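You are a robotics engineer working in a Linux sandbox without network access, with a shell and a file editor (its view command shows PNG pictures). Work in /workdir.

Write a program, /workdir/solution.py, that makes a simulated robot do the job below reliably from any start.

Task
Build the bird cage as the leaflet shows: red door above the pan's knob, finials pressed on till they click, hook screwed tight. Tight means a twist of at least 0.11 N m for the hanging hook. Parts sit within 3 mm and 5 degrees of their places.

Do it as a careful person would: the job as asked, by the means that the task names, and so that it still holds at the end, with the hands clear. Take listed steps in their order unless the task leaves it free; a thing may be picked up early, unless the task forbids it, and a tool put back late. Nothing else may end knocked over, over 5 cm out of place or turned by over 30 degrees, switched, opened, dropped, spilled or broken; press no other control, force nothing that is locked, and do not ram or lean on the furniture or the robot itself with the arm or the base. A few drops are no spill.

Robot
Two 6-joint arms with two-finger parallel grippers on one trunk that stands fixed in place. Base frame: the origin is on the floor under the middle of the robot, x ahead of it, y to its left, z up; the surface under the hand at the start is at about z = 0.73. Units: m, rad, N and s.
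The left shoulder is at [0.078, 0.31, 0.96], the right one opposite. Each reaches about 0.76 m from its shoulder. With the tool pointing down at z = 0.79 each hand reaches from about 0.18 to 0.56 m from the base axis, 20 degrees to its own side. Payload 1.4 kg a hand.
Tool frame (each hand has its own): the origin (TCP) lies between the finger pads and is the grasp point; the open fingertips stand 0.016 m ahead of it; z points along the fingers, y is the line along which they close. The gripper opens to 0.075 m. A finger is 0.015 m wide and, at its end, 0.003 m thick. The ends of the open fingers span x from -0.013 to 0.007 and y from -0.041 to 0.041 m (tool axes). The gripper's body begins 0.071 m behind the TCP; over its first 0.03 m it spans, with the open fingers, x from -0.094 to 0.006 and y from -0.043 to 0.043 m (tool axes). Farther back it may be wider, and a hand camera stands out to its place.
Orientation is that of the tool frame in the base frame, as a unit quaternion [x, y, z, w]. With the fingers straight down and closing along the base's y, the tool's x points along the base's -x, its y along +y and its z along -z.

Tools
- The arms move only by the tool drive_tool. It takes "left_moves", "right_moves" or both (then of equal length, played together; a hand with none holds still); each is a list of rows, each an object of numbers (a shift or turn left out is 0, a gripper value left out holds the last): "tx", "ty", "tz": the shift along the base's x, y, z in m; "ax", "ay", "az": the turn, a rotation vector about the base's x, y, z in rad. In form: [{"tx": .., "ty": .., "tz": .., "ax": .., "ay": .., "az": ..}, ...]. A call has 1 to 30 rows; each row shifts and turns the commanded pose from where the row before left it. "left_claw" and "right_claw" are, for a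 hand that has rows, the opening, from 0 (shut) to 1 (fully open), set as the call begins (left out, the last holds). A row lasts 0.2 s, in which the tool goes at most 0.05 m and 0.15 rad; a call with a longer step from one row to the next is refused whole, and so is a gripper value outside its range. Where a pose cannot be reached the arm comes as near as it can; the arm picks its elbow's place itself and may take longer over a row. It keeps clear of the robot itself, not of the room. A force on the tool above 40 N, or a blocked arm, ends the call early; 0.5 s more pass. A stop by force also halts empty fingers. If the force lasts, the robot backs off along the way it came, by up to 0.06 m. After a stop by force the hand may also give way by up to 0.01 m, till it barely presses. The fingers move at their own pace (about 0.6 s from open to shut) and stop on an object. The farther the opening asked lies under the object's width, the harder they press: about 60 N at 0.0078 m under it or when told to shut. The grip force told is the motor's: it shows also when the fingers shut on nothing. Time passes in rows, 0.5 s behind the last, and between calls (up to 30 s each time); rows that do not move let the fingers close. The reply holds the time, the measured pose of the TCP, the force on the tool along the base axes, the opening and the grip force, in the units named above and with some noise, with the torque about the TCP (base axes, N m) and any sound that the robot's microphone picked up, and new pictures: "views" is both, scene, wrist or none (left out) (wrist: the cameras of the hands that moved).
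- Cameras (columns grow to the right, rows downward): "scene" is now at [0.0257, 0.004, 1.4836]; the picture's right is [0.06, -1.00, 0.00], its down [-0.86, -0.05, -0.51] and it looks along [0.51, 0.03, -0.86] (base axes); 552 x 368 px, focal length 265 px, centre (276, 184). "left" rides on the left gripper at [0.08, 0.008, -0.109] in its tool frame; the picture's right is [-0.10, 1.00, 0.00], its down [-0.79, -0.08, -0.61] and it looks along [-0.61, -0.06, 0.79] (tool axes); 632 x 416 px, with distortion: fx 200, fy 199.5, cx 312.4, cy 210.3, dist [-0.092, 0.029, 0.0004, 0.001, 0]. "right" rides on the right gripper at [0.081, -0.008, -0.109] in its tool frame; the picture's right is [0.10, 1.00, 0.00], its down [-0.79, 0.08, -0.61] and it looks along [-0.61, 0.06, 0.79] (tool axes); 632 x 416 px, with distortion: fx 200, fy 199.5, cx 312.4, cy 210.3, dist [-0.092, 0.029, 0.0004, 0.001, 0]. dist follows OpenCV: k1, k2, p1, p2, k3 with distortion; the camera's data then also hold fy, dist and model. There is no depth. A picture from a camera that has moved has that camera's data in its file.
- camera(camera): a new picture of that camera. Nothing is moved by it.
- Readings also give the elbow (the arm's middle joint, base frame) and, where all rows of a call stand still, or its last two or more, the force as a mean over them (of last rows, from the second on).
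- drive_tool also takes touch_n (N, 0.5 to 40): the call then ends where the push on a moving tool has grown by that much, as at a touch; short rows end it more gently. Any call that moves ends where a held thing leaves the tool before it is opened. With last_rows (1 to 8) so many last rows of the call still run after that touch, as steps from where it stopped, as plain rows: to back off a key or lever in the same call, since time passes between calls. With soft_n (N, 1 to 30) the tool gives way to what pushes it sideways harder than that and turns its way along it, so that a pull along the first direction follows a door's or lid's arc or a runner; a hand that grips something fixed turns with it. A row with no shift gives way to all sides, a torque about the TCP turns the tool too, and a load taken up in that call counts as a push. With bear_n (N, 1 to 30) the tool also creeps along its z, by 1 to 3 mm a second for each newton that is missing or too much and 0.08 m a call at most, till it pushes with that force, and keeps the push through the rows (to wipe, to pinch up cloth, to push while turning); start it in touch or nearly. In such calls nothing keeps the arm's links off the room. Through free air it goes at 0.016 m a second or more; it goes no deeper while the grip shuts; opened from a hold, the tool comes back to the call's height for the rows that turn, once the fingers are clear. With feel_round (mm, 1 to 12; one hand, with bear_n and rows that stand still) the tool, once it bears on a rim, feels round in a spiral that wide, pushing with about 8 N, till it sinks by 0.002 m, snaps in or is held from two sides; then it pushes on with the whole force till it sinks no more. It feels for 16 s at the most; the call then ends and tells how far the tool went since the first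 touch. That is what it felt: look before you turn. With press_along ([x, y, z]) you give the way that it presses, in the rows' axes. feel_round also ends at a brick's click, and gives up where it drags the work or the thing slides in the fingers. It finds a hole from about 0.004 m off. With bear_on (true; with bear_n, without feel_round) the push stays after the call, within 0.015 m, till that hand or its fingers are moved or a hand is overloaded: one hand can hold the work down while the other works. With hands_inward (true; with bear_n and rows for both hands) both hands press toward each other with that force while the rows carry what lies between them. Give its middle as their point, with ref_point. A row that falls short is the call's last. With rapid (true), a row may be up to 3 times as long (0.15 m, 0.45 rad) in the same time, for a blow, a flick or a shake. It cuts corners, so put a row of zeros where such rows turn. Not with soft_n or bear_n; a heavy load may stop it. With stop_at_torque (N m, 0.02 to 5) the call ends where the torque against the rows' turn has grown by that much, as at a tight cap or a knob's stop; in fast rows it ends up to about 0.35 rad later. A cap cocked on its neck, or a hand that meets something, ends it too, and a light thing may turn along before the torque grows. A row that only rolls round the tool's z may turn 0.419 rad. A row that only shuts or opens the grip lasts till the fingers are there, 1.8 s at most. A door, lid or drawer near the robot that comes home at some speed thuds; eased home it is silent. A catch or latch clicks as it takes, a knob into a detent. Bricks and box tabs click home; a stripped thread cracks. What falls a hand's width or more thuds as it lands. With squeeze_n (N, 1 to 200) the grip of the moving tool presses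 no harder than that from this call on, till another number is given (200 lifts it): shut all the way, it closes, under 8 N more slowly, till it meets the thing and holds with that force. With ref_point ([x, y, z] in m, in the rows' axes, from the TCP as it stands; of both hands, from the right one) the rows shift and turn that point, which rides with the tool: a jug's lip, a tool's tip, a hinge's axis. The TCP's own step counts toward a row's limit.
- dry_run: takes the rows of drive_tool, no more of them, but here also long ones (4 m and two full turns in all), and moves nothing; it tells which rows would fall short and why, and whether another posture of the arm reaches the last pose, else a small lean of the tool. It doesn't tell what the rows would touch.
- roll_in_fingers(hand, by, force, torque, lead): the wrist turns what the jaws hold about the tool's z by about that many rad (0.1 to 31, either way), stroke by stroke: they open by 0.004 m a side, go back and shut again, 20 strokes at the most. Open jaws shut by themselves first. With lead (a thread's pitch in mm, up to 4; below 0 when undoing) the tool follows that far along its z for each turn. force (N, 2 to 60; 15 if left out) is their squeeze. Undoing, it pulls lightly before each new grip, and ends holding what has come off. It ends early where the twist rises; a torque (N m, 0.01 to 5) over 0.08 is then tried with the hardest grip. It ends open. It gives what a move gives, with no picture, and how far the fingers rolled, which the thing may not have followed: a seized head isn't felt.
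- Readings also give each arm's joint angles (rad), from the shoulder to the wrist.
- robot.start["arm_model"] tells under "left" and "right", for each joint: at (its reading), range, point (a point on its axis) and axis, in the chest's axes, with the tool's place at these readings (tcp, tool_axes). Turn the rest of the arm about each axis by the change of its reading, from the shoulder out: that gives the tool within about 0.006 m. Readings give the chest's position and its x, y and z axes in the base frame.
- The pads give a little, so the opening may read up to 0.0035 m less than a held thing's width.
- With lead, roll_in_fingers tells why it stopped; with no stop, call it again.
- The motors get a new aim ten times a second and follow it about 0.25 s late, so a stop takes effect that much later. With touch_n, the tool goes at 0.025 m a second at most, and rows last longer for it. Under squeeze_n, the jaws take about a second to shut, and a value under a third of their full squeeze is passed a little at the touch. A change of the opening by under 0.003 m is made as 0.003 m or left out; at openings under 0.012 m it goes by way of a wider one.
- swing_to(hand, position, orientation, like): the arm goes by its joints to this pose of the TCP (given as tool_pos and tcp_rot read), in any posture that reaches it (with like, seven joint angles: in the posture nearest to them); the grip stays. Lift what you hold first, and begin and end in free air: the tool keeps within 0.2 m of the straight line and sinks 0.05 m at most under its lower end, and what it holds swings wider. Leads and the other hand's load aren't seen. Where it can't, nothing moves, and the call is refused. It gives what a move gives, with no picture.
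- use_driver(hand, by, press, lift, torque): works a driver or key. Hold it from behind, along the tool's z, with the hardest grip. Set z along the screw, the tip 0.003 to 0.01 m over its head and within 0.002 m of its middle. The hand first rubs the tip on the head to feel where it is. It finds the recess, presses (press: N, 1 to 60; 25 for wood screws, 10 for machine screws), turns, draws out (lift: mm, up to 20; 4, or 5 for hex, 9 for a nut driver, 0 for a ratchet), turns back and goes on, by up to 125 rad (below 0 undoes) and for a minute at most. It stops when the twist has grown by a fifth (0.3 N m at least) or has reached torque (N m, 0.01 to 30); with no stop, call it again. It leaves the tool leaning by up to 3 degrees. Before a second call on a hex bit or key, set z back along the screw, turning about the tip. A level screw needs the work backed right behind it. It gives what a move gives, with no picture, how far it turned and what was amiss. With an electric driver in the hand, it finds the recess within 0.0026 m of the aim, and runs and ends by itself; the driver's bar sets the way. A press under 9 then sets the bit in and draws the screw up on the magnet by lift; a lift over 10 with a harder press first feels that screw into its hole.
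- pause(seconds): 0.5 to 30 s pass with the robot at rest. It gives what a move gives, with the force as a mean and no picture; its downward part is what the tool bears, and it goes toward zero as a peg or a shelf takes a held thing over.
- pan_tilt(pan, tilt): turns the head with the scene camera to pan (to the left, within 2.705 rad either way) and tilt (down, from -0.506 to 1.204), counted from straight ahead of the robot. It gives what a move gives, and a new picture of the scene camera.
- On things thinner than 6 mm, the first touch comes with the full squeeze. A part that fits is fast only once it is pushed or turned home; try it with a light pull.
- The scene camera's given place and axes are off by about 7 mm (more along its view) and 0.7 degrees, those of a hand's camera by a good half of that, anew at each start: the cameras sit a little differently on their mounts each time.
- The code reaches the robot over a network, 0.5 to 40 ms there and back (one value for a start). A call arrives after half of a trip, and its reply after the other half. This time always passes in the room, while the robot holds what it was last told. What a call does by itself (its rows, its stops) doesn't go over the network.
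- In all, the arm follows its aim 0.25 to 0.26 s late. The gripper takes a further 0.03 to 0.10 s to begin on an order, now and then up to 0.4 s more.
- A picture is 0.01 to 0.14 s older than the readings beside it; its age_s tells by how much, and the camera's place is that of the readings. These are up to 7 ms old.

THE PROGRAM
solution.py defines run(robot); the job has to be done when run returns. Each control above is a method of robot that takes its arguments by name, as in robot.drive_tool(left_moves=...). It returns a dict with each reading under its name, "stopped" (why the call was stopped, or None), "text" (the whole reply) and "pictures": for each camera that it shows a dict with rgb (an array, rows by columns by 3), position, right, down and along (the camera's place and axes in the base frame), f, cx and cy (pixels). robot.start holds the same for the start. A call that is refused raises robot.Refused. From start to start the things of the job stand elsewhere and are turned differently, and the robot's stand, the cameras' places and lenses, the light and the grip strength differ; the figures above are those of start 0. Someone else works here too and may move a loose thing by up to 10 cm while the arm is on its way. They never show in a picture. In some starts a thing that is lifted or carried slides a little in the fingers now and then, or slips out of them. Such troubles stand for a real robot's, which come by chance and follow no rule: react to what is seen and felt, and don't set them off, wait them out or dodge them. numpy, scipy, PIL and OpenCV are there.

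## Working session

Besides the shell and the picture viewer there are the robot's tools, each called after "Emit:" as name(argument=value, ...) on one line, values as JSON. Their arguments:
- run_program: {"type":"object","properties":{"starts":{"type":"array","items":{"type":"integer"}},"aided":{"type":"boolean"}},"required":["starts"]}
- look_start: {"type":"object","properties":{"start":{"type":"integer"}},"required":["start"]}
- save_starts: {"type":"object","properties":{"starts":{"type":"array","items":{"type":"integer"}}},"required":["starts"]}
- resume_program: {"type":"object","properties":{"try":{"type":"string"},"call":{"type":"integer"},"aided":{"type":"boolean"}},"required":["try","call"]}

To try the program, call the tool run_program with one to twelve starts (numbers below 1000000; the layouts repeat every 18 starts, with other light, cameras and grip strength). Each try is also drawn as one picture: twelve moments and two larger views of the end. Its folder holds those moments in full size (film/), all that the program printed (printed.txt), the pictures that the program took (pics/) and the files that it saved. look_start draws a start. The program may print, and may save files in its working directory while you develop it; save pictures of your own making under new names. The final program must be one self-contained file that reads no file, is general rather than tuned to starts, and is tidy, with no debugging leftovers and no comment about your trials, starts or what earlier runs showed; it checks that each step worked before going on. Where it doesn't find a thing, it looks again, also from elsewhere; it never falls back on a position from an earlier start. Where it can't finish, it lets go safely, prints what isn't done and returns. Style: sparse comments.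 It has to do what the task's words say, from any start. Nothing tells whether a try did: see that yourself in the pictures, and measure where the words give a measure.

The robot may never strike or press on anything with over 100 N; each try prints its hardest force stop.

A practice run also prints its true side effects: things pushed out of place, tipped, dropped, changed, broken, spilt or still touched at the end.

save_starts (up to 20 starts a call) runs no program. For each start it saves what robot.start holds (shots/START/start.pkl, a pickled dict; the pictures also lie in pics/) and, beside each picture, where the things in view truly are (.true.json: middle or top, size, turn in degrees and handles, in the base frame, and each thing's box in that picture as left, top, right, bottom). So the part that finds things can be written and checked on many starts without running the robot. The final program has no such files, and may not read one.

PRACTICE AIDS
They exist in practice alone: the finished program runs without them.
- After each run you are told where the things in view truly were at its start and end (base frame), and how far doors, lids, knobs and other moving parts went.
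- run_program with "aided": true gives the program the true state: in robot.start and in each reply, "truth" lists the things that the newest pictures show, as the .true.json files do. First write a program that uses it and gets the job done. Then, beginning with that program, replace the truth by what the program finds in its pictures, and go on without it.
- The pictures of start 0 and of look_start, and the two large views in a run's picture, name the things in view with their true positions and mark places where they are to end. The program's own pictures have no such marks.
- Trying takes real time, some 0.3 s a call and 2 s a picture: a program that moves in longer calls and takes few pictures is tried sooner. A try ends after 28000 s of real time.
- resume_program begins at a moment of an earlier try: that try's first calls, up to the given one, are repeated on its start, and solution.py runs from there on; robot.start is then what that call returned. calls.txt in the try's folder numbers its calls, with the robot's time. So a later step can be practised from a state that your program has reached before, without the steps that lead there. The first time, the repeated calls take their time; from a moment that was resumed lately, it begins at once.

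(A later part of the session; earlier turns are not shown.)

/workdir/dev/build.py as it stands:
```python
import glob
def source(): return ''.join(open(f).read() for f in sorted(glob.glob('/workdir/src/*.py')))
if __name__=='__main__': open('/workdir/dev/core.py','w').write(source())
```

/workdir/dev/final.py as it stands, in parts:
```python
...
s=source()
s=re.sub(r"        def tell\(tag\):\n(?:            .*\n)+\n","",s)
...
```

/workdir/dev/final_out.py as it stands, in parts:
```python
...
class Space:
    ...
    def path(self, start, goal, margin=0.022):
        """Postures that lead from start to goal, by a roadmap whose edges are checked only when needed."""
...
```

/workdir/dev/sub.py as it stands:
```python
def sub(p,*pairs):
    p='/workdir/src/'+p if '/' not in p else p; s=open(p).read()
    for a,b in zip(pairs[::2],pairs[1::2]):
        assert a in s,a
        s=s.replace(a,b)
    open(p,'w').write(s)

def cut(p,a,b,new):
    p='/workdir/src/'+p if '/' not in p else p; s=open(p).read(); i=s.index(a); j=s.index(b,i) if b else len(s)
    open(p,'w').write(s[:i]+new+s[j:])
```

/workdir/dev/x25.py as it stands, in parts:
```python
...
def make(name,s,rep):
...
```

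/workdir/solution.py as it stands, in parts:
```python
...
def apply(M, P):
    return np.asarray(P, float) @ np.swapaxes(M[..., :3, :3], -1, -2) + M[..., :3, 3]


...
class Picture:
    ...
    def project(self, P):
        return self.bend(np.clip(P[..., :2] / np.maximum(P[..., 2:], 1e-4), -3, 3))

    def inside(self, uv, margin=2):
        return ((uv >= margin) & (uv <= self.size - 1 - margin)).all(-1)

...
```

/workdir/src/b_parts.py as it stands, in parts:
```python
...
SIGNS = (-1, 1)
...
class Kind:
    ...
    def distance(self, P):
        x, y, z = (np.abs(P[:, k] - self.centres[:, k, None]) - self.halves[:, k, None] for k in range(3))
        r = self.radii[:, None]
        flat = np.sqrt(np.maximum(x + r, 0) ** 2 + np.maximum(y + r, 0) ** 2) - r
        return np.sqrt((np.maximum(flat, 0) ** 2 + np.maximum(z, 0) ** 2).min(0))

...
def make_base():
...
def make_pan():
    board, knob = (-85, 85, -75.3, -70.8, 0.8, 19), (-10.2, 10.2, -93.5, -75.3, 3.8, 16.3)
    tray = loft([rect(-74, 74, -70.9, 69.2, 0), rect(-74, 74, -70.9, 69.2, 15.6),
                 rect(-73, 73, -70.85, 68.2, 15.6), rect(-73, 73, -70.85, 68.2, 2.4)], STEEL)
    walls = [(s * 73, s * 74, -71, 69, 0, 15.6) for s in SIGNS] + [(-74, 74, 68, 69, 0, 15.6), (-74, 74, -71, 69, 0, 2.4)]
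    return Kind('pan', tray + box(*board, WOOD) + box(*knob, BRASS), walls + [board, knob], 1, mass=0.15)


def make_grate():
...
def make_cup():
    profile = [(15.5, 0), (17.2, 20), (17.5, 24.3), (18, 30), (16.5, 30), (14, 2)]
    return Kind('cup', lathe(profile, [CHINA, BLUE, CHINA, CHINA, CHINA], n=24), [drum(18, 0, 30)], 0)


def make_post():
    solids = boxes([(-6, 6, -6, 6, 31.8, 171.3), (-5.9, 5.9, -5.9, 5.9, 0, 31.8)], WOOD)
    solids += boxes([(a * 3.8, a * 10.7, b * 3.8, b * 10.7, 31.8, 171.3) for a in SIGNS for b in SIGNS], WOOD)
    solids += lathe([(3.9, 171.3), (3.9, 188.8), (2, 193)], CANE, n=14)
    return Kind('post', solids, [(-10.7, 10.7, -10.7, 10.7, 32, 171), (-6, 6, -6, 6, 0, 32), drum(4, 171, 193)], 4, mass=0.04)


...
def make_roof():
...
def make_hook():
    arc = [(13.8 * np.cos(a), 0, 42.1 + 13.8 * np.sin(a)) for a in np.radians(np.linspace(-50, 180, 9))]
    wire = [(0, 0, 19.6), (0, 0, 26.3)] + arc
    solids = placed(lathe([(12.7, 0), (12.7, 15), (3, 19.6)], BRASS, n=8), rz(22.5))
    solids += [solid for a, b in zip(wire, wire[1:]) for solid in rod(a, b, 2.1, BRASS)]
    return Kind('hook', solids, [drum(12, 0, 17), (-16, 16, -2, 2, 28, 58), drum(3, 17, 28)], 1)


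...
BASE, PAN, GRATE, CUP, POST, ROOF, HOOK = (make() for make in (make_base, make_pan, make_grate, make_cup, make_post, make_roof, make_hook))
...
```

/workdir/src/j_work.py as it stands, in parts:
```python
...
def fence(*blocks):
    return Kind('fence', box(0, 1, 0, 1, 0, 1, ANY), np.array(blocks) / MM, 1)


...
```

View /workdir/runs/031_start100/film.png

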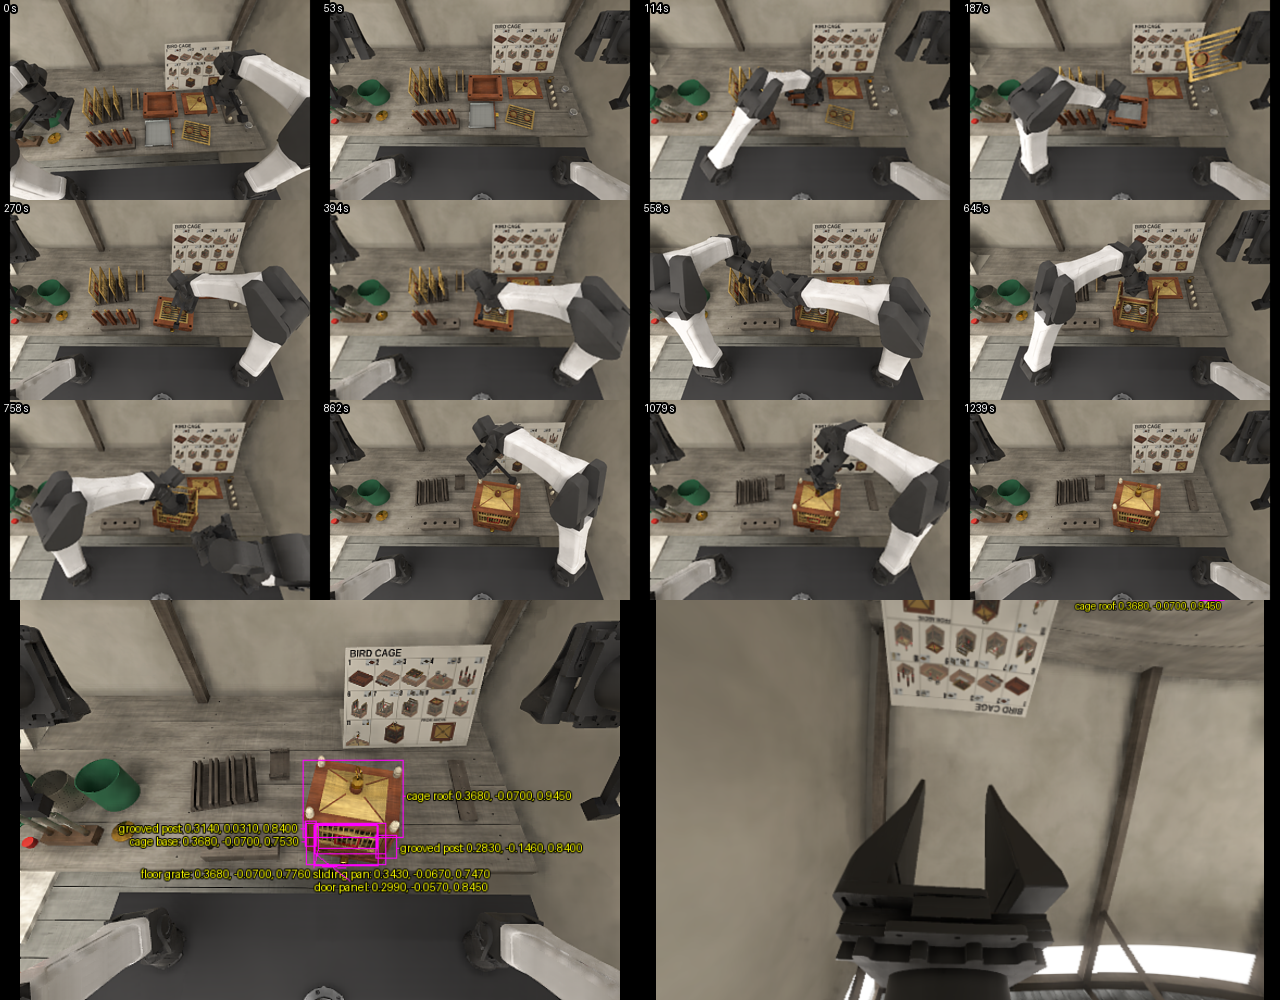

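```bash
cd /workdir && python3 -m black --version 2>&1 | head -1; python3 -m yapf --version 2>&1 | head -1; python3 -m autopep8 --version 2>&1 | head -1; python3 -m pyflakes --version 2>&1 | head -1; cat dev/final.py; awk 'length>130 {print FILENAME":"FNR": "$0}' src/*.py | grep -v "log("
```

```text
python3.13: No module named black
python3.13: No module named yapf
python3.13: No module named autopep8
python3.13: No module named pyflakes
"""Writes the single-file program without the development hooks."""
import re,sys,ast,builtins
sys.path.insert(0,'/workdir/dev')
from build import source
s=source()
s=re.sub(r"        def tell\(tag\):\n(?:            .*\n)+\n","",s)
s=re.sub(r"(?m)^ *(if \w+: )?(log|checkpoint|tell)\(.*\n","",s)
for w in ('log','checkpoint','mmdeg','tell'):
    assert not re.search(r'(?<![\w.])%s\('%w,s.replace('log(R/G), log(G/B)','')),w
tree=ast.parse(s)
names=[n.id for n in ast.walk(tree) if isinstance(n,ast.Name) and isinstance(n.ctx,ast.Load)]+[n.attr for n in ast.walk(tree) if isinstance(n,ast.Attribute) and isinstance(n.ctx,ast.Load)]
defined=[n.name for n in ast.walk(tree) if isinstance(n,(ast.FunctionDef,ast.ClassDef))]
defined+=[a.asname or a.name for n in ast.walk(tree) if isinstance(n,(ast.Import,ast.ImportFrom)) for a in n.names]
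defined+=[t.id for n in tree.body if isinstance(n,ast.Assign) for x in n.targets for t in ast.walk(x) if isinstance(t,ast.Name)]
defined+=[n.attr for n in ast.walk(tree) if isinstance(n,ast.Attribute) and isinstance(n.ctx,ast.Store)]
print('unused:',sorted({d for d in defined if d not in names and not d.startswith('__')}))
for f in ast.walk(tree):
    if isinstance(f,ast.FunctionDef):
        load={n.id for n in ast.walk(f) if isinstance(n,ast.Name) and isinstance(n.ctx,ast.Load)}
        store={n.id for n in ast.walk(f) if isinstance(n,ast.Name) and isinstance(n.ctx,ast.Store)}|{a.arg for a in f.args.args}
        if u:=store-load-{'_','self'}: print('unused in',f.name,u)
print('lines',s.count('\n'),'over 130:',sum(len(l)>130 for l in s.split('\n')),'over 120:',sum(len(l)>120 for l in s.split('\n')),'max',max(map(len,s.split('\n'))))
open(sys.argv[1] if len(sys.argv)>1 else '/workdir/dev/final_out.py','w').write(s)
src/b_parts.py:126: BASE, PAN, GRATE, CUP, POST, ROOF, HOOK = (make() for make in (make_base, make_pan, make_grate, make_cup, make_post, make_roof, make_hook))
src/b_parts.py:170:     RACK: [(kind, at(0, 52.2 * (i - 1.5), 7.7), spread(3, 0.6, 0.3, 1.5, 0.2, 0.4)) for i, kind in enumerate((SHORT, SHORT, LONG, DOOR))],
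src/b_parts.py:180: FINGER_SECTIONS = ((-51.3, -47.6, 7.1, 23.3, 0.3), (-11.7, -26.8, 6.8, 7.3, 0.4), (12, -9.2, 7.5, 2.4, 0.7), (15.9, -4, 6.2, 2.5, 0.7))
src/b_parts.py:201:     return np.array([(x, s * (width / MM / 2 + 0.6), h) for low, high, h in spans for x in np.linspace(low, high, 7) for s in SIGNS]) * MM
src/b_parts.py:209:     skin = [r[i] + (r[j] - r[i]) * t for r in rings for i, j in ((0, 1), (3, 2)) for t in np.linspace(0, 1, 2 + int((r[1, 0] - r[0, 0]) / 14))]
src/e_world.py:99:         links = [(LINK_MESH, pose(Rotation.align_vectors([b - a], [UP])[0].as_matrix(), a)) for a, b in zip(points[1:3], points[2:4])]
src/e_world.py:250:         """Which of a thing's edge points are found where it is, and which at the best place within a spread; the step to there."""
src/f_find.py:32:         pick = np.concatenate([rng.choice(np.flatnonzero(stuffs == s), int(n)) for s, n in zip(present, 100 * share / share.sum())])
src/f_find.py:51:         self.bodies = [(kind.mesh, self.view @ X) for kind, X in first_layout + [(t.kind, t.pose) for t in world.things if not t.astray]]
src/f_find.py:81:             self.maps[stuff] = np.clip(np.abs(chroma) / abs(pure) / 0.4 - 0.3, 0, 1) * np.exp(-(np.angle(chroma / pure) / 0.45) ** 4)
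src/f_find.py:127:         usable = [self.pic.inside(self.pic.project(apply(self.view, P)))] + [fence.distance(P) > 0 for fence in self.world.fences[2:]]
src/g_plan.py:106:         for count, size, widening, power in ((150, 0.6, 0.15, 1), (200, 0.6, 0.03, 2), (500, 1.0, 0.03, 3), (1200, 1.6, 0.015, 3)):
src/i_grip.py:13:     def __init__(self, kind, spots, tilts, best_tilt, depths, width, lift, entry, gap=8, squeeze=200, flat=True, rest=rz(0), rolls=(0,)):
src/i_grip.py:26:                     found.append((G, frame, away, 0.003 * abs(tilt - best_tilt) + 0.01 * (np.max(depths) - depth) + 0.001 * np.hypot(*spot[:2])))
src/i_grip.py:34:         BASE: Grips(BASE, [((90 * s, y, 43), (90, 270)) for s in SIGNS for y in (-40, 0, 40)] + [((0, 71 * s, 36), ends) for s in SIGNS],
src/i_grip.py:36:         PAN: Grips(PAN, [((x, -72.5, 13.4), ends) for x in (-45, -30, 30, 45)], (0, 10, 20, 30, 40, 50), 20, 8, 5.5, 45, 0, gap=7),
src/i_grip.py:37:         GRATE: Grips(GRATE, [((40 * s, 0, 12.5), around) for s in SIGNS], (0, 15, 30, 45), 20, 5, 41.4, 45, 10.6, gap=7, flat=False),
src/i_grip.py:43:         HOOK: Grips(HOOK, [((0, 0, 10.5), (0, 180, -15, 15, 165, 195, -30, 30, 150, 210))], (20, 30, 40, 0), 25, 6, 26, 35, 11, gap=10,
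src/i_grip.py:56:     heights, depth, width = {CUP: ([17], 8, 34.5), FINIAL: ([8], 5.5, 17.8), HOOK: ([9], 7, 26), POST: (range(50, 161, 25), 7, 21.4)}[kind]
src/i_grip.py:62:     """Ways to push a lying part along or across itself: poses of the shut hand, and for some strokes their shift and the part's way."""
src/i_grip.py:74:                 ways = [pose(rz(-side * np.degrees(np.arctan(d / 1.2 / wide))), (d * (not side), 0, 0)) for d in np.linspace(0, stroke, 5)]
src/i_grip.py:148:     places = np.array([pose(rz(yaw), (x, y, z - thing.kind.high[2])) for x in (0.3, 0.35, 0.4, 0.45, 0.5) for y in (-0.06, 0, 0.06)
src/j_work.py:84:             xy = np.stack(np.meshgrid(*(np.arange(a, b, 1.5 / pic.f[0]) for a, b in zip(xy.min(0), xy.max(0)))), -1).reshape(-1, 2)
src/j_work.py:97:         found = [dict(zip(things, forms)) for forms in product(*(t.votes for t in things)) if Counter(k for k, _ in forms) == kinds]
src/j_work.py:179:         for rounds, (x, y, azimuth, tilt) in enumerate(((0.34, 0.27, 5, 5), (0.34, 0.1, -30, 5), (0.3, 0.38, 15, 0), (0.44, 0.3, 0, 15))):
src/j_work.py:206:             fence(*[(x + 0.02 + 0.3 * z, 1.2, a, b, 0, TABLE_Z + z + 0.06) for x, a, b in backs for z in np.arange(0, 0.3, 0.06)]),
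src/j_work.py:246:         giver, taker = hands = sorted(self.hands.values(), key=lambda hand: np.linalg.norm(hand.arm.chain.foot - thing.pose[:3, 3]))
src/j_work.py:395:         world.tie(thing, hand.arm, inv(choice.pose), spread(99, max(0.3, extra / MM), 99, 0.4, 99, 0.3 if grips.flat else 99), choice.frame)
src/j_work.py:413:             hand.line(*(moved(place, share * choice.grips.lift * UP) @ inv(thing.local) for share in (0.8, 0.15)), step=0.005, touch_n=5)
src/j_work.py:433:             if thing.parent is self.world.table and (thing.kind not in CONTENTS or any(t.parent is thing for t in self.world.things)):
src/j_work.py:501:         members = [(thing.kind, upright)] + [(t.kind, upright @ inv(thing.pose) @ t.pose) for t in world.things if t is not thing and t.rides_on(thing)]
src/j_work.py:515:             return self.guess(pic, thing, holder, [local @ at(x, 0, 0) for x in range(-30, 31, 15)], spread(8, 1.5, 0.5, 2, 0.5, 1))
src/j_work.py:538:         world.shake(thing, spread(30, 30, 0.15 + wobble / 2, wobble, wobble, 6 * (thing.kind.turns > 0 or wobble > 1)), pose(X[:3, :3].T))
src/k_job.py:35:         return pose(rot(lean * np.cross(UP, side * self.lean)), corner - back * side * self.back + (self.depth + height) * UP) @ shift(*-corner)
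src/k_job.py:94:         found += [max(min(room(left, SHORT, [a], toward > 0), room(right, SHORT, [b], toward < 0)) for a, b in (SEATS[SHORT], SEATS[SHORT][::-1]))]
src/k_job.py:96:         found += [0.15 + max(np.minimum(swing, np.roll(swing, span, 0)).max() for swing in swings[:hands]) for hands, span in ((1, 8), (2, 13))]
src/k_job.py:155:         reach = max(joint_room(hand.arm.reach(poses[:, None] @ self.grips[PAN].poses)).min(0).max() for hand in self.hands.values())
src/k_job.py:165:             nodes = (node for _, node in floor.explore() if floor.nodes[node, 3] == 270 and self.pan_has_way(floor.pose(node), lane))
src/k_job.py:188:             places = [(rough(*p) - cost, cost, node, p) for cost, node, p in places if p[0] < 0.48 and abs(p[1]) < 0.13 and abs(p[2] - 270) < 20]
src/k_job.py:302:         return [(seat @ turn, [moved(B @ seat @ turn, h * UP) for h in (depth / 30, depth / 2, depth + 0.03)]) for turn in kind.symmetries()]
src/k_job.py:348:             Q = hand.arm.reach(np.array([base.pose @ choice.seat @ way.pose(corner, h, 0, 1) @ inv(thing.local) for h in (0.01, -0.004)]))
src/k_job.py:362:             hand.line(*(tool(*state) for state in states), step=0.003, force=force, point=apply(thing.local, corner * (corner[0] < 0.05, 1, 1)))
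src/k_job.py:389:             self.world.tie(thing, base, shift(0, 0, -heights.min()) @ inv(base.pose) @ thing.pose, spread(99, 99, 1, 99, 99, 99), lowest)
src/k_job.py:423:         choice = self.fetch(thing, [([X @ turn for X in way], [base.pose @ X @ turn for X in way]) for way in ways for turn in PERCH.symmetries()])
src/k_job.py:564:         """Fits the part of this kind that is under way, else the loose one nearest to the middle. One that is boxed in comes last."""
src/k_job.py:573:         thing = min(loose, key=lambda t: (not (t.in_hand or t.rides_on(self.one(BASE))), t.stuck, t.home is None, abs(t.pose[1, 3])))
```

```bash
cd /workdir && cat > dev/wrap.py <<'EOF'
import ast,io,tokenize,textwrap
def wrap(src,limit=120):
    tree=ast.dump(ast.parse(src))
    for _ in range(3):
        lines=src.split('\n'); cands={}; stack=[]; prev=None
        toks=list(tokenize.generate_tokens(io.StringIO(src).readline))
        for i,t in enumerate(toks):
            if t.type in (tokenize.NL,tokenize.NEWLINE,tokenize.COMMENT,tokenize.INDENT,tokenize.DEDENT): continue
            if stack and prev is not None and prev.end[0]==t.start[0] and t.string not in (')',']','}') and t.type!=tokenize.FSTRING_MIDDLE:
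                w={'for':0,'if':0.3,'else':0.4,'and':0.4,'or':0.3}.get(t.string) if t.type==tokenize.NAME else None
                if w is None and prev.string==',': w=0.6
                if w is None and t.string in ('+','-','@') and t.start[1]>prev.end[1] and toks[i+1].start[1]>t.end[1]: w=0.9
                if w is not None and not any(s[2]=='for' for s in stack[-1:] if prev.string==','): cands.setdefault(t.start[0],[]).append((len(stack),w,t.start[1],stack[-1][1]))
            if t.type==tokenize.OP and t.string in '([{': stack.append([t.start[0],t.end[1],None])
            elif t.type==tokenize.OP and t.string in ')]}': stack.pop()
            elif stack and t.string in ('for','lambda'): stack[-1][2]='for'
            elif stack and t.string in ('in',':'): stack[-1][2]=None
            prev=t
        for n in range(len(lines),0,-1):
            l=lines[n-1]
            if len(l)<=limit or l.lstrip().startswith(('"""','#')): continue
            ok=[(d+w-0.004*c,c,ind) for d,w,c,ind in cands.get(n,[]) if c<=limit+1 and ind+len(l)-c<=limit and c-ind>8]
            if ok:
                _,c,ind=min(ok); lines[n-1:n]=[l[:c].rstrip(),' '*ind+l[c:]]
        src='\n'.join(lines)
    assert ast.dump(ast.parse(src))==tree
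    return src
EOF
python3 - <<'EOF'
import sys; sys.path.insert(0,'/workdir/dev')
from sub import *
sub('/workdir/dev/final.py',"tree=ast.parse(s)\n","from wrap import wrap\ns=wrap(s)\ntree=ast.parse(s)\n")
EOF
python3 dev/final.py /workdir/dev/final_out.py; awk 'length>120 {print FNR": "$0}' dev/final_out.py; diff dev/final_033.py dev/final_out.py | grep '^>' | head -80
```

```text
unused: ['run']
lines 3001 over 130: 3 over 120: 13 max 136
773:         J = np.zeros((6, len(self.world.cov))) if self.parent is None else adjoint(inv(self.local)) @ self.parent.jacobian()
997:         """Which of a thing's edge points are found where it is, and which at the best place within a spread; the step to there."""
1044:         """A post that has sunk along its length has left no wood where its top was, and only its ends show how far it went."""
1130:     """Searches a picture for a pattern: on the bare table, or also on top of other things if given the changes since a drop."""
1699:     """Ways to push a lying part along or across itself: poses of the shut hand, and for some strokes their shift and the part's way."""
1788:     """One of the first grips, one of the second and a pose at which a part can change from the one to the other; or None."""
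1889:         """How much a picture speaks for a thing as it is now taken to be, by its edges and by a panel's coloured parts."""
1943:         """Takes a hand's camera to where it sees these points, clear of some postures of the other arm. False if it cannot."""
1976:         """Finds how a camera sits from the fingers, which stay sharp in the mean of pictures with different backgrounds."""
2159:         """For a part that no grip takes to its place. It is pushed only after the others of its kind have had their turn."""
2166:         """Turns a part that has fallen over a quarter turn toward upright. Let go a little short of that, it tips into place."""
2227:         """Checks that the last picture showed a thing where it should be. A finial hardly shows in the hand's shadow."""
2938:         """Fits the part of this kind that is under way, else the loose one nearest to the middle. One that is boxed in comes last."""
>     walls += [(s * 83.8, s * 96.2, a, b, 7.2, 45.8) for s in SIGNS
>               for a, b in ((-83, -76.2), (-63.8, 63.8), (76.2, 83))]
>     return Kind('base', boxes([floor, back, beam] + walls + ledges, WOOD), [floor, back, beam] + sides + ledges, 1,
>                 mass=0.5)
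>     walls = [(s * 73, s * 74, -71, 69, 0, 15.6)
>              for s in SIGNS] + [(-74, 74, 68, 69, 0, 15.6), (-74, 74, -71, 69, 0, 2.4)]
>     return Kind('grate', solids, [(-76, 76, -58, 58, 0, 5.5)] + [drum(20.7, 5, 16, 40 * s) for s in SIGNS], 2, discs,
>                 0.05)
>     return Kind('post', solids, [(-10.7, 10.7, -10.7, 10.7, 32, 171), (-6, 6, -6, 6, 0, 32), drum(4, 171, 193)], 4,
>                 mass=0.04)
>     return Kind(name, boxes(frame, CANE) + list(extra), [(-half, half, -2.9, 2.9, 0, 139)] + list(blocks), turns, rods,
>                 0.04)
>     solids = box(-103, 103, -83, 83, 0, 8.2, WOOD) + loft([rect(-72.3, 72.3, -60, 60, 8.2), rect(-10, 10, -8, 8, 32.5)],
>                                                           CANE)
>     return Kind('roof', solids, [(-103, 103, -83, 83, 0, 8.2), drum(13.9, 28, 46.8), drum(2.5, 47, 58)] + steps, 2,
>                 mass=0.2)
> BASE, PAN, GRATE, CUP, POST, ROOF, HOOK = (make() for make in (make_base, make_pan, make_grate, make_cup, make_post,
>                                                                make_roof, make_hook))
> FINIAL = Kind('finial',
>               lathe([(8.9, 0), (8.9, 13.2), (4.2, 16.7), (8.3, 20.5), (6.3, 25.6), (3.7, 28.1), (1, 30)], IVORY, n=16),
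>     RACK: [(kind, at(0, 52.2 * (i - 1.5), 7.7), spread(3, 0.6, 0.3, 1.5, 0.2, 0.4))
>            for i, kind in enumerate((SHORT, SHORT, LONG, DOOR))],
> FINGER_SECTIONS = ((-51.3, -47.6, 7.1, 23.3, 0.3), (-11.7, -26.8, 6.8, 7.3, 0.4), (12, -9.2, 7.5, 2.4, 0.7),
>                    (15.9, -4, 6.2, 2.5, 0.7))
> FINGER_RINGS = np.array([[(a, 0.6, z), (b, 0.6, z), (b, 0.6 + t, z), (a, 0.6 + k * t, z)]
>                          for z, a, b, t, k in FINGER_SECTIONS])
>     return np.array([(x, s * (width / MM / 2 + 0.6), h) for low, high, h in spans for x in np.linspace(low, high, 7)
>                      for s in SIGNS]) * MM
>     skin = [r[i] + (r[j] - r[i]) * t for r in rings for i, j in ((0, 1), (3, 2))
>             for t in np.linspace(0, 1, 2 + int((r[1, 0] - r[0, 0]) / 14))]
>         centres = np.array([points[1:3].mean(0), points[2:4].mean(0), points[3], apply(T, (-0.035, 0, -0.11)),
>                             T[:3, 3]])
>         links = [(LINK_MESH, pose(Rotation.align_vectors([b - a], [UP])[0].as_matrix(), a))
>                  for a, b in zip(points[1:3], points[2:4])]
>         pick = np.concatenate([rng.choice(np.flatnonzero(stuffs == s), int(n))
>                                for s, n in zip(present, 100 * share / share.sum())])
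>         self.bodies = [(kind.mesh, self.view @ X)
>                        for kind, X in first_layout + [(t.kind, t.pose) for t in world.things if not t.astray]]
>             self.maps[stuff] = np.clip(np.abs(chroma) / abs(pure) / 0.4 - 0.3, 0,
>                                        1) * np.exp(-(np.angle(chroma / pure) / 0.45) ** 4)
>         around = cv2.medianBlur(np.clip(128 + 64 * light, 0, 255).astype(np.uint8),
>                                 min(2 * int(0.05 * scale) + 3, 91)) / 64 - 2
>         grid = np.stack(np.meshgrid(np.arange(low[0], high[0], step), np.arange(low[1], high[1], step), [0]),
>                         -1).reshape(-1, 3)
>         usable = [self.pic.inside(self.pic.project(apply(self.view, P)))] + [fence.distance(P) > 0
>                                                                              for fence in self.world.fences[2:]]
>         self.obstacles = [(kind, inv(M), bounds(apply(M, list(product(*zip(kind.low, kind.high))))))
>                           for kind, M in obstacles]
>         for count, size, widening, power in ((150, 0.6, 0.15, 1), (200, 0.6, 0.03, 2), (500, 1.0, 0.03, 3),
>                                              (1200, 1.6, 0.015, 3)):
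>                 cv2.fillConvexPoly(free, cv2.convexHull(self.cells(apply(M, centre
>                                                                          + half * list(product(SIGNS, repeat=3))))), 0)
>         points = np.concatenate([apply(inv(base.pose) @ t.pose, t.kind.points)
>                                  for t in world.things if t.rides_on(base)])
>     return 1 + int(max(np.linalg.norm(B[:3, 3] - A[:3, 3]) / step,
>                        np.linalg.norm(rotvec(B[:3, :3] @ A[:3, :3].T)) / turn))
>             count = max(np.abs(b - a).max() / 0.16,
>                         np.linalg.norm(np.diff(fine[:, :3, 3], axis=0), axis=1).max() * 8 / 0.036,
>     def __init__(self, kind, spots, tilts, best_tilt, depths, width, lift, entry, gap=8, squeeze=200, flat=True,
>                  rest=rz(0), rolls=(0,)):
>                 room = min((kind.distance(apply(G, balls[:, :3]) + d * away) - balls[:, 3]).min()
>                            for d in (0, 0.02, 0.04))
>                     found.append((G, frame, away, 0.003 * abs(tilt - best_tilt) + 0.01 * (np.max(depths) - depth)
>                                   + 0.001 * np.hypot(*spot[:2])))
>         BASE: Grips(BASE, [((90 * s, y, 43), (90, 270)) for s in SIGNS for y in (-40, 0, 40)] + [((0, 71 * s, 36), ends)
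>                                                                                                  for s in SIGNS],
>         PAN: Grips(PAN, [((x, -72.5, 13.4), ends) for x in (-45, -30, 30, 45)], (0, 10, 20, 30, 40, 50), 20, 8, 5.5, 45,
>                    0, gap=7),
>         GRATE: Grips(GRATE, [((40 * s, 0, 12.5), around) for s in SIGNS], (0, 15, 30, 45), 20, 5, 41.4, 45, 10.6, gap=7,
>                      flat=False),
>         CUP: Grips(CUP, [((0, 0, 27), around)], (0, 15, 30, 45), 25, 12, 36, 45, 9, gap=7, squeeze=CUP_SQUEEZE,
>                    flat=False),
>         POST: Grips(POST, [((0, 0, z), square) for z in (130, 150)], (20, 30, 40, 50, 60), 45, 16, 21.4, 48, 31.5,
>                     gap=7),
>         PERCH: Grips(PERCH, [((x, 0, 0), ends) for x in (-20, 0, 20)], (10, 15, 20, 30, 40), 15, 7.5, 9.8, 40, 52,
>                      gap=7),
>         HOOK: Grips(HOOK, [((0, 0, 10.5), (0, 180, -15, 15, 165, 195, -30, 30, 150, 210))], (20, 30, 40, 0), 25, 6, 26,
>                     35, 11, gap=10,
>         grips[kind] = Grips(kind, [((x, 0, 132), ends) for x in (-50, -36, -24, -12, 0, 12, 24, 36, 50)] + stiles,
>                             **panel)
```

```bash
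cd /workdir && sed -i 's/s=wrap(s)/s=wrap(s,130)/' dev/final.py && python3 dev/final.py /workdir/dev/final_out.py; awk 'length>130 {print FNR": "$0}' dev/final_out.py; diff dev/final_033.py dev/final_out.py | grep '^>' | cut -c3-
```

```text
unused: ['run']
lines 2955 over 130: 3 over 120: 68 max 136
986:         """Which of a thing's edge points are found where it is, and which at the best place within a spread; the step to there."""
1675:     """Ways to push a lying part along or across itself: poses of the shut hand, and for some strokes their shift and the part's way."""
2892:         """Fits the part of this kind that is under way, else the loose one nearest to the middle. One that is boxed in comes last."""
BASE, PAN, GRATE, CUP, POST, ROOF, HOOK = (make() for make in (make_base, make_pan, make_grate, make_cup, make_post, make_roof,
                                                               make_hook))
    RACK: [(kind, at(0, 52.2 * (i - 1.5), 7.7), spread(3, 0.6, 0.3, 1.5, 0.2, 0.4))
           for i, kind in enumerate((SHORT, SHORT, LONG, DOOR))],
FINGER_SECTIONS = ((-51.3, -47.6, 7.1, 23.3, 0.3), (-11.7, -26.8, 6.8, 7.3, 0.4), (12, -9.2, 7.5, 2.4, 0.7),
                   (15.9, -4, 6.2, 2.5, 0.7))
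    return np.array([(x, s * (width / MM / 2 + 0.6), h) for low, high, h in spans for x in np.linspace(low, high, 7)
                     for s in SIGNS]) * MM
    skin = [r[i] + (r[j] - r[i]) * t for r in rings for i, j in ((0, 1), (3, 2))
            for t in np.linspace(0, 1, 2 + int((r[1, 0] - r[0, 0]) / 14))]
        links = [(LINK_MESH, pose(Rotation.align_vectors([b - a], [UP])[0].as_matrix(), a))
                 for a, b in zip(points[1:3], points[2:4])]
        pick = np.concatenate([rng.choice(np.flatnonzero(stuffs == s), int(n))
                               for s, n in zip(present, 100 * share / share.sum())])
        self.bodies = [(kind.mesh, self.view @ X)
                       for kind, X in first_layout + [(t.kind, t.pose) for t in world.things if not t.astray]]
            self.maps[stuff] = np.clip(np.abs(chroma) / abs(pure) / 0.4 - 0.3, 0,
                                       1) * np.exp(-(np.angle(chroma / pure) / 0.45) ** 4)
        usable = [self.pic.inside(self.pic.project(apply(self.view, P)))] + [fence.distance(P) > 0
                                                                             for fence in self.world.fences[2:]]
        for count, size, widening, power in ((150, 0.6, 0.15, 1), (200, 0.6, 0.03, 2), (500, 1.0, 0.03, 3),
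                                             (1200, 1.6, 0.015, 3)):
    def __init__(self, kind, spots, tilts, best_tilt, depths, width, lift, entry, gap=8, squeeze=200, flat=True, rest=rz(0),
                 rolls=(0,)):
                    found.append((G, frame, away,
                                  0.003 * abs(tilt - best_tilt) + 0.01 * (np.max(depths) - depth) + 0.001 * np.hypot(*spot[:2])))
        BASE: Grips(BASE, [((90 * s, y, 43), (90, 270)) for s in SIGNS for y in (-40, 0, 40)] + [((0, 71 * s, 36), ends)
                                                                                                 for s in SIGNS],
        PAN: Grips(PAN, [((x, -72.5, 13.4), ends) for x in (-45, -30, 30, 45)], (0, 10, 20, 30, 40, 50), 20, 8, 5.5, 45, 0,
                   gap=7),
        GRATE: Grips(GRATE, [((40 * s, 0, 12.5), around) for s in SIGNS], (0, 15, 30, 45), 20, 5, 41.4, 45, 10.6, gap=7,
                     flat=False),
        HOOK: Grips(HOOK, [((0, 0, 10.5), (0, 180, -15, 15, 165, 195, -30, 30, 150, 210))], (20, 30, 40, 0), 25, 6, 26, 35, 11,
                    gap=10,
    heights, depth, width = {CUP: ([17], 8, 34.5), FINIAL: ([8], 5.5, 17.8), HOOK: ([9], 7, 26),
                             POST: (range(50, 161, 25), 7, 21.4)}[kind]
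                ways = [pose(rz(-side * np.degrees(np.arctan(d / 1.2 / wide))), (d * (not side), 0, 0))
                        for d in np.linspace(0, stroke, 5)]
    places = np.array([pose(rz(yaw), (x, y, z - thing.kind.high[2])) for x in (0.3, 0.35, 0.4, 0.45, 0.5)
                       for y in (-0.06, 0, 0.06)
            xy = np.stack(np.meshgrid(*(np.arange(a, b, 1.5 / pic.f[0]) for a, b in zip(xy.min(0), xy.max(0)))),
                          -1).reshape(-1, 2)
        found = [dict(zip(things, forms))
                 for forms in product(*(t.votes for t in things)) if Counter(k for k, _ in forms) == kinds]
        for rounds, (x, y, azimuth,
                     tilt) in enumerate(((0.34, 0.27, 5, 5), (0.34, 0.1, -30, 5), (0.3, 0.38, 15, 0), (0.44, 0.3, 0, 15))):
            fence(*[(x + 0.02 + 0.3 * z, 1.2, a, b, 0, TABLE_Z + z + 0.06) for x, a, b in backs
                    for z in np.arange(0, 0.3, 0.06)]),
        giver, taker = hands = sorted(self.hands.values(),
                                      key=lambda hand: np.linalg.norm(hand.arm.chain.foot - thing.pose[:3, 3]))
        world.tie(thing, hand.arm, inv(choice.pose), spread(99, max(0.3, extra / MM), 99, 0.4, 99, 0.3 if grips.flat else 99),
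                  choice.frame)
            hand.line(*(moved(place, share * choice.grips.lift * UP) @ inv(thing.local) for share in (0.8, 0.15)), step=0.005,
                      touch_n=5)
            if thing.parent is self.world.table and (thing.kind not in CONTENTS
                                                     or any(t.parent is thing for t in self.world.things)):
        members = [(thing.kind, upright)] + [(t.kind, upright @ inv(thing.pose) @ t.pose)
                                             for t in world.things if t is not thing and t.rides_on(thing)]
            return self.guess(pic, thing, holder, [local @ at(x, 0, 0) for x in range(-30, 31, 15)],
                              spread(8, 1.5, 0.5, 2, 0.5, 1))
        world.shake(thing, spread(30, 30, 0.15 + wobble / 2, wobble, wobble, 6 * (thing.kind.turns > 0 or wobble > 1)),
                    pose(X[:3, :3].T))
        return pose(rot(lean * np.cross(UP, side * self.lean)),
                    corner - back * side * self.back + (self.depth + height) * UP) @ shift(*-corner)
        found += [max(min(room(left, SHORT, [a], toward > 0), room(right, SHORT, [b], toward < 0))
                      for a, b in (SEATS[SHORT], SEATS[SHORT][::-1]))]
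        found += [0.15 + max(np.minimum(swing, np.roll(swing, span, 0)).max() for swing in swings[:hands])
                  for hands, span in ((1, 8), (2, 13))]
        reach = max(joint_room(hand.arm.reach(poses[:, None] @ self.grips[PAN].poses)).min(0).max()
                    for hand in self.hands.values())
            nodes = (node for _, node in floor.explore() if floor.nodes[node, 3] == 270
                     and self.pan_has_way(floor.pose(node), lane))
            places = [(rough(*p) - cost, cost, node, p)
                      for cost, node, p in places if p[0] < 0.48 and abs(p[1]) < 0.13 and abs(p[2] - 270) < 20]
        return [(seat @ turn, [moved(B @ seat @ turn, h * UP) for h in (depth / 30, depth / 2, depth + 0.03)])
                for turn in kind.symmetries()]
            Q = hand.arm.reach(np.array([base.pose @ choice.seat @ way.pose(corner, h, 0, 1) @ inv(thing.local)
                                         for h in (0.01, -0.004)]))
            hand.line(*(tool(*state) for state in states), step=0.003, force=force,
                      point=apply(thing.local, corner * (corner[0] < 0.05, 1, 1)))
            self.world.tie(thing, base, shift(0, 0, -heights.min()) @ inv(base.pose) @ thing.pose, spread(99, 99, 1, 99, 99, 99),
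                           lowest)
        choice = self.fetch(thing, [([X @ turn for X in way], [base.pose @ X @ turn for X in way]) for way in ways
                                    for turn in PERCH.symmetries()])
        thing = min(loose, key=lambda t: (not (t.in_hand or t.rides_on(self.one(BASE))), t.stuck, t.home is None,
                                          abs(t.pose[1, 3])))
```

```bash
cd /workdir && cat > /tmp/p.py <<'EOF'
import sys; sys.path.insert(0,'/workdir/dev')
from sub import *
sub('b_parts.py',"BASE, PAN, GRATE, CUP, POST, ROOF, HOOK = (make() for make in (make_base, make_pan, make_grate, make_cup, make_post, make_roof, make_hook))",
 "BASE, PAN, GRATE, CUP = make_base(), make_pan(), make_grate(), make_cup()\nPOST, ROOF, HOOK = make_post(), make_roof(), make_hook()")
sub('f_find.py',"            self.maps[stuff] = np.clip(np.abs(chroma) / abs(pure) / 0.4 - 0.3, 0, 1) * np.exp(-(np.angle(chroma / pure) / 0.45) ** 4)",
 "            vivid = np.clip(np.abs(chroma) / abs(pure) / 0.4 - 0.3, 0, 1)\n            self.maps[stuff] = vivid * np.exp(-(np.angle(chroma / pure) / 0.45) ** 4)",
 "        usable = [self.pic.inside(self.pic.project(apply(self.view, P)))] + [fence.distance(P) > 0 for fence in self.world.fences[2:]]",
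 "        usable = [self.pic.inside(self.pic.project(apply(self.view, P)))]\n        usable += [fence.distance(P) > 0 for fence in self.world.fences[2:]]")
sub('i_grip.py',"for y in (-40, 0, 40)] + [((0, 71 * s, 36), ends) for s in SIGNS],","for y in (-40, 0, 40)]\n                    + [((0, 71 * s, 36), ends) for s in SIGNS],",
 '"""Ways to push a lying part along or across itself: poses of the shut hand, and for some strokes their shift and the part\'s way."""',
 '"""Ways to push a lying part along or across itself: poses of the shut hand, and each stroke\'s shift and the part\'s way."""')
sub('j_work.py',"        for rounds, (x, y, azimuth, tilt) in enumerate(((0.34, 0.27, 5, 5), (0.34, 0.1, -30, 5), (0.3, 0.38, 15, 0), (0.44, 0.3, 0, 15))):",
 "        stations = (0.34, 0.27, 5, 5), (0.34, 0.1, -30, 5), (0.3, 0.38, 15, 0), (0.44, 0.3, 0, 15)\n        for rounds, (x, y, azimuth, tilt) in enumerate(stations):",
 "            xy = np.stack(np.meshgrid(*(np.arange(a, b, 1.5 / pic.f[0]) for a, b in zip(xy.min(0), xy.max(0)))), -1).reshape(-1, 2)",
 "            ticks = [np.arange(a, b, 1.5 / pic.f[0]) for a, b in zip(xy.min(0), xy.max(0))]\n            xy = np.stack(np.meshgrid(*ticks), -1).reshape(-1, 2)")
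sub('e_world.py',"Which of a thing's edge points are found where it is, and which at the best place within a spread; the step to there.","Which of a thing's edge points are found where it is and which at the best place nearby; the step to there.")
sub('k_job.py',"Fits the part of this kind that is under way, else the loose one nearest to the middle. One that is boxed in comes last.","Fits the part of this kind that is under way, else the loose one nearest to the middle; a boxed-in one comes last.")
EOF
python3 /tmp/p.py; grep -n "stations\|ticks\|vivid" src/*.py; python3 dev/build.py; python3 dev/final.py /workdir/solution.py; cp solution.py dev/final_033.py; sed -n 1,30p solution.py; grep -n "#" solution.py | grep -v "# ----" | cut -c1-170; grep -n -i "start\b\|trial\|earlier\|debug\|open(" solution.py | grep -v "hand.open(\|self.open(" | cut -c1-150
```

```text
src/f_find.py:81:            vivid = np.clip(np.abs(chroma) / abs(pure) / 0.4 - 0.3, 0, 1)
src/f_find.py:82:            self.maps[stuff] = vivid * np.exp(-(np.angle(chroma / pure) / 0.45) ** 4)
src/j_work.py:84:            ticks = [np.arange(a, b, 1.5 / pic.f[0]) for a, b in zip(xy.min(0), xy.max(0))]
src/j_work.py:85:            xy = np.stack(np.meshgrid(*ticks), -1).reshape(-1, 2)
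src/j_work.py:180:        stations = (0.34, 0.27, 5, 5), (0.34, 0.1, -30, 5), (0.3, 0.38, 15, 0), (0.44, 0.3, 0, 15)
src/j_work.py:181:        for rounds, (x, y, azimuth, tilt) in enumerate(stations):
unused: ['run']
lines 2955 over 130: 0 over 120: 66 max 130
import re
from collections import Counter
from contextlib import suppress
from copy import copy
from functools import cache, cached_property, partial
from itertools import islice, product

import cv2
import numpy as np
from scipy.ndimage import gaussian_filter1d
from scipy.sparse import coo_matrix
from scipy.sparse.csgraph import dijkstra
from scipy.spatial.distance import cdist
from scipy.spatial.transform import Rotation

MM = 0.001
EYE = np.eye(4)
UP = np.array([0.0, 0.0, 1.0])
DOWN = np.diag([-1.0, 1.0, -1.0])


# ---------------------------------------------------------------- rigid motions

def rot(v):
    return cv2.Rodrigues(np.asarray(v, float))[0]


def rotvec(R):
    return Rotation.from_matrix(R).as_rotvec()

339:# How a dropped part can come to rest, if not just upright
357:# What stands in each holder, and how loosely
370:# Sections of a finger: z, from x, to x, thickness, share of that thickness at the back
414:# log(R/G), log(G/B), log brightness against the table: means, then spreads
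559:        # pixels across the edge per metre that the point moves in the camera's frame
2599:            # the corner that catches turns the base, which shows on which side it was
2720:        # it has come down on the rim, which tells its height better than a picture does
662:    def __init__(self, start, side):
663:        points = np.array(start['arm_model'][side]['point'])
664:        self.foot = np.r_[points[0, :2], points[1, 2]] + start['chest position']
778:    def __init__(self, world, start, side):
779:        self.world, self.side, self.chain = world, side, Chain(start, side)
842:    def __init__(self, start):
848:        self.arms = {side: Linkage(self, start, side) for side in ('left', 'right')}
850:            arm.read(start)
851:            mount = inv(arm.pose) @ Picture(side, start['pictures'][side]).read
1332:    def path(self, start, goal, margin=0.022):
1333:        """Postures that lead from start to goal, by a roadmap whose edges are checked only when needed."""
1334:        ends = np.array([start, goal])
1349:        if edge_free(start, goal):
1358:            T = self.arm.chain.tool(start + mix * (goal - start))
1423:        start = index[round(yaw_of(self.here) / 7.5) % len(turns), np.abs(xs - x).argmin(), np.abs(ys - y).argmin()]
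1427:        keep = gap >= min(0.002, self.gaps[start])
1429:        effort, self.before = dijkstra(graph, False, start, return_predecessors=True)
1477:        self.robot, self.world = robot, World(robot.start)
1478:        self.reply, self.heard = robot.start, ''
1532:    def open(self, width):
2112:            start = thing.pose @ moved(push.pose, back * push.away)
2113:            hand.line(start, step=0.005, touch_n=5)
2114:        hand.line(moved(start, stroke), step=0.005, touch_n=6)
2865:            start, twist = heading(), 0.0
2867:                for k, end in enumerate(np.arange(start - 2, max(start - 32, headings[0]), -2)):
2877:            turned = start - heading()
```

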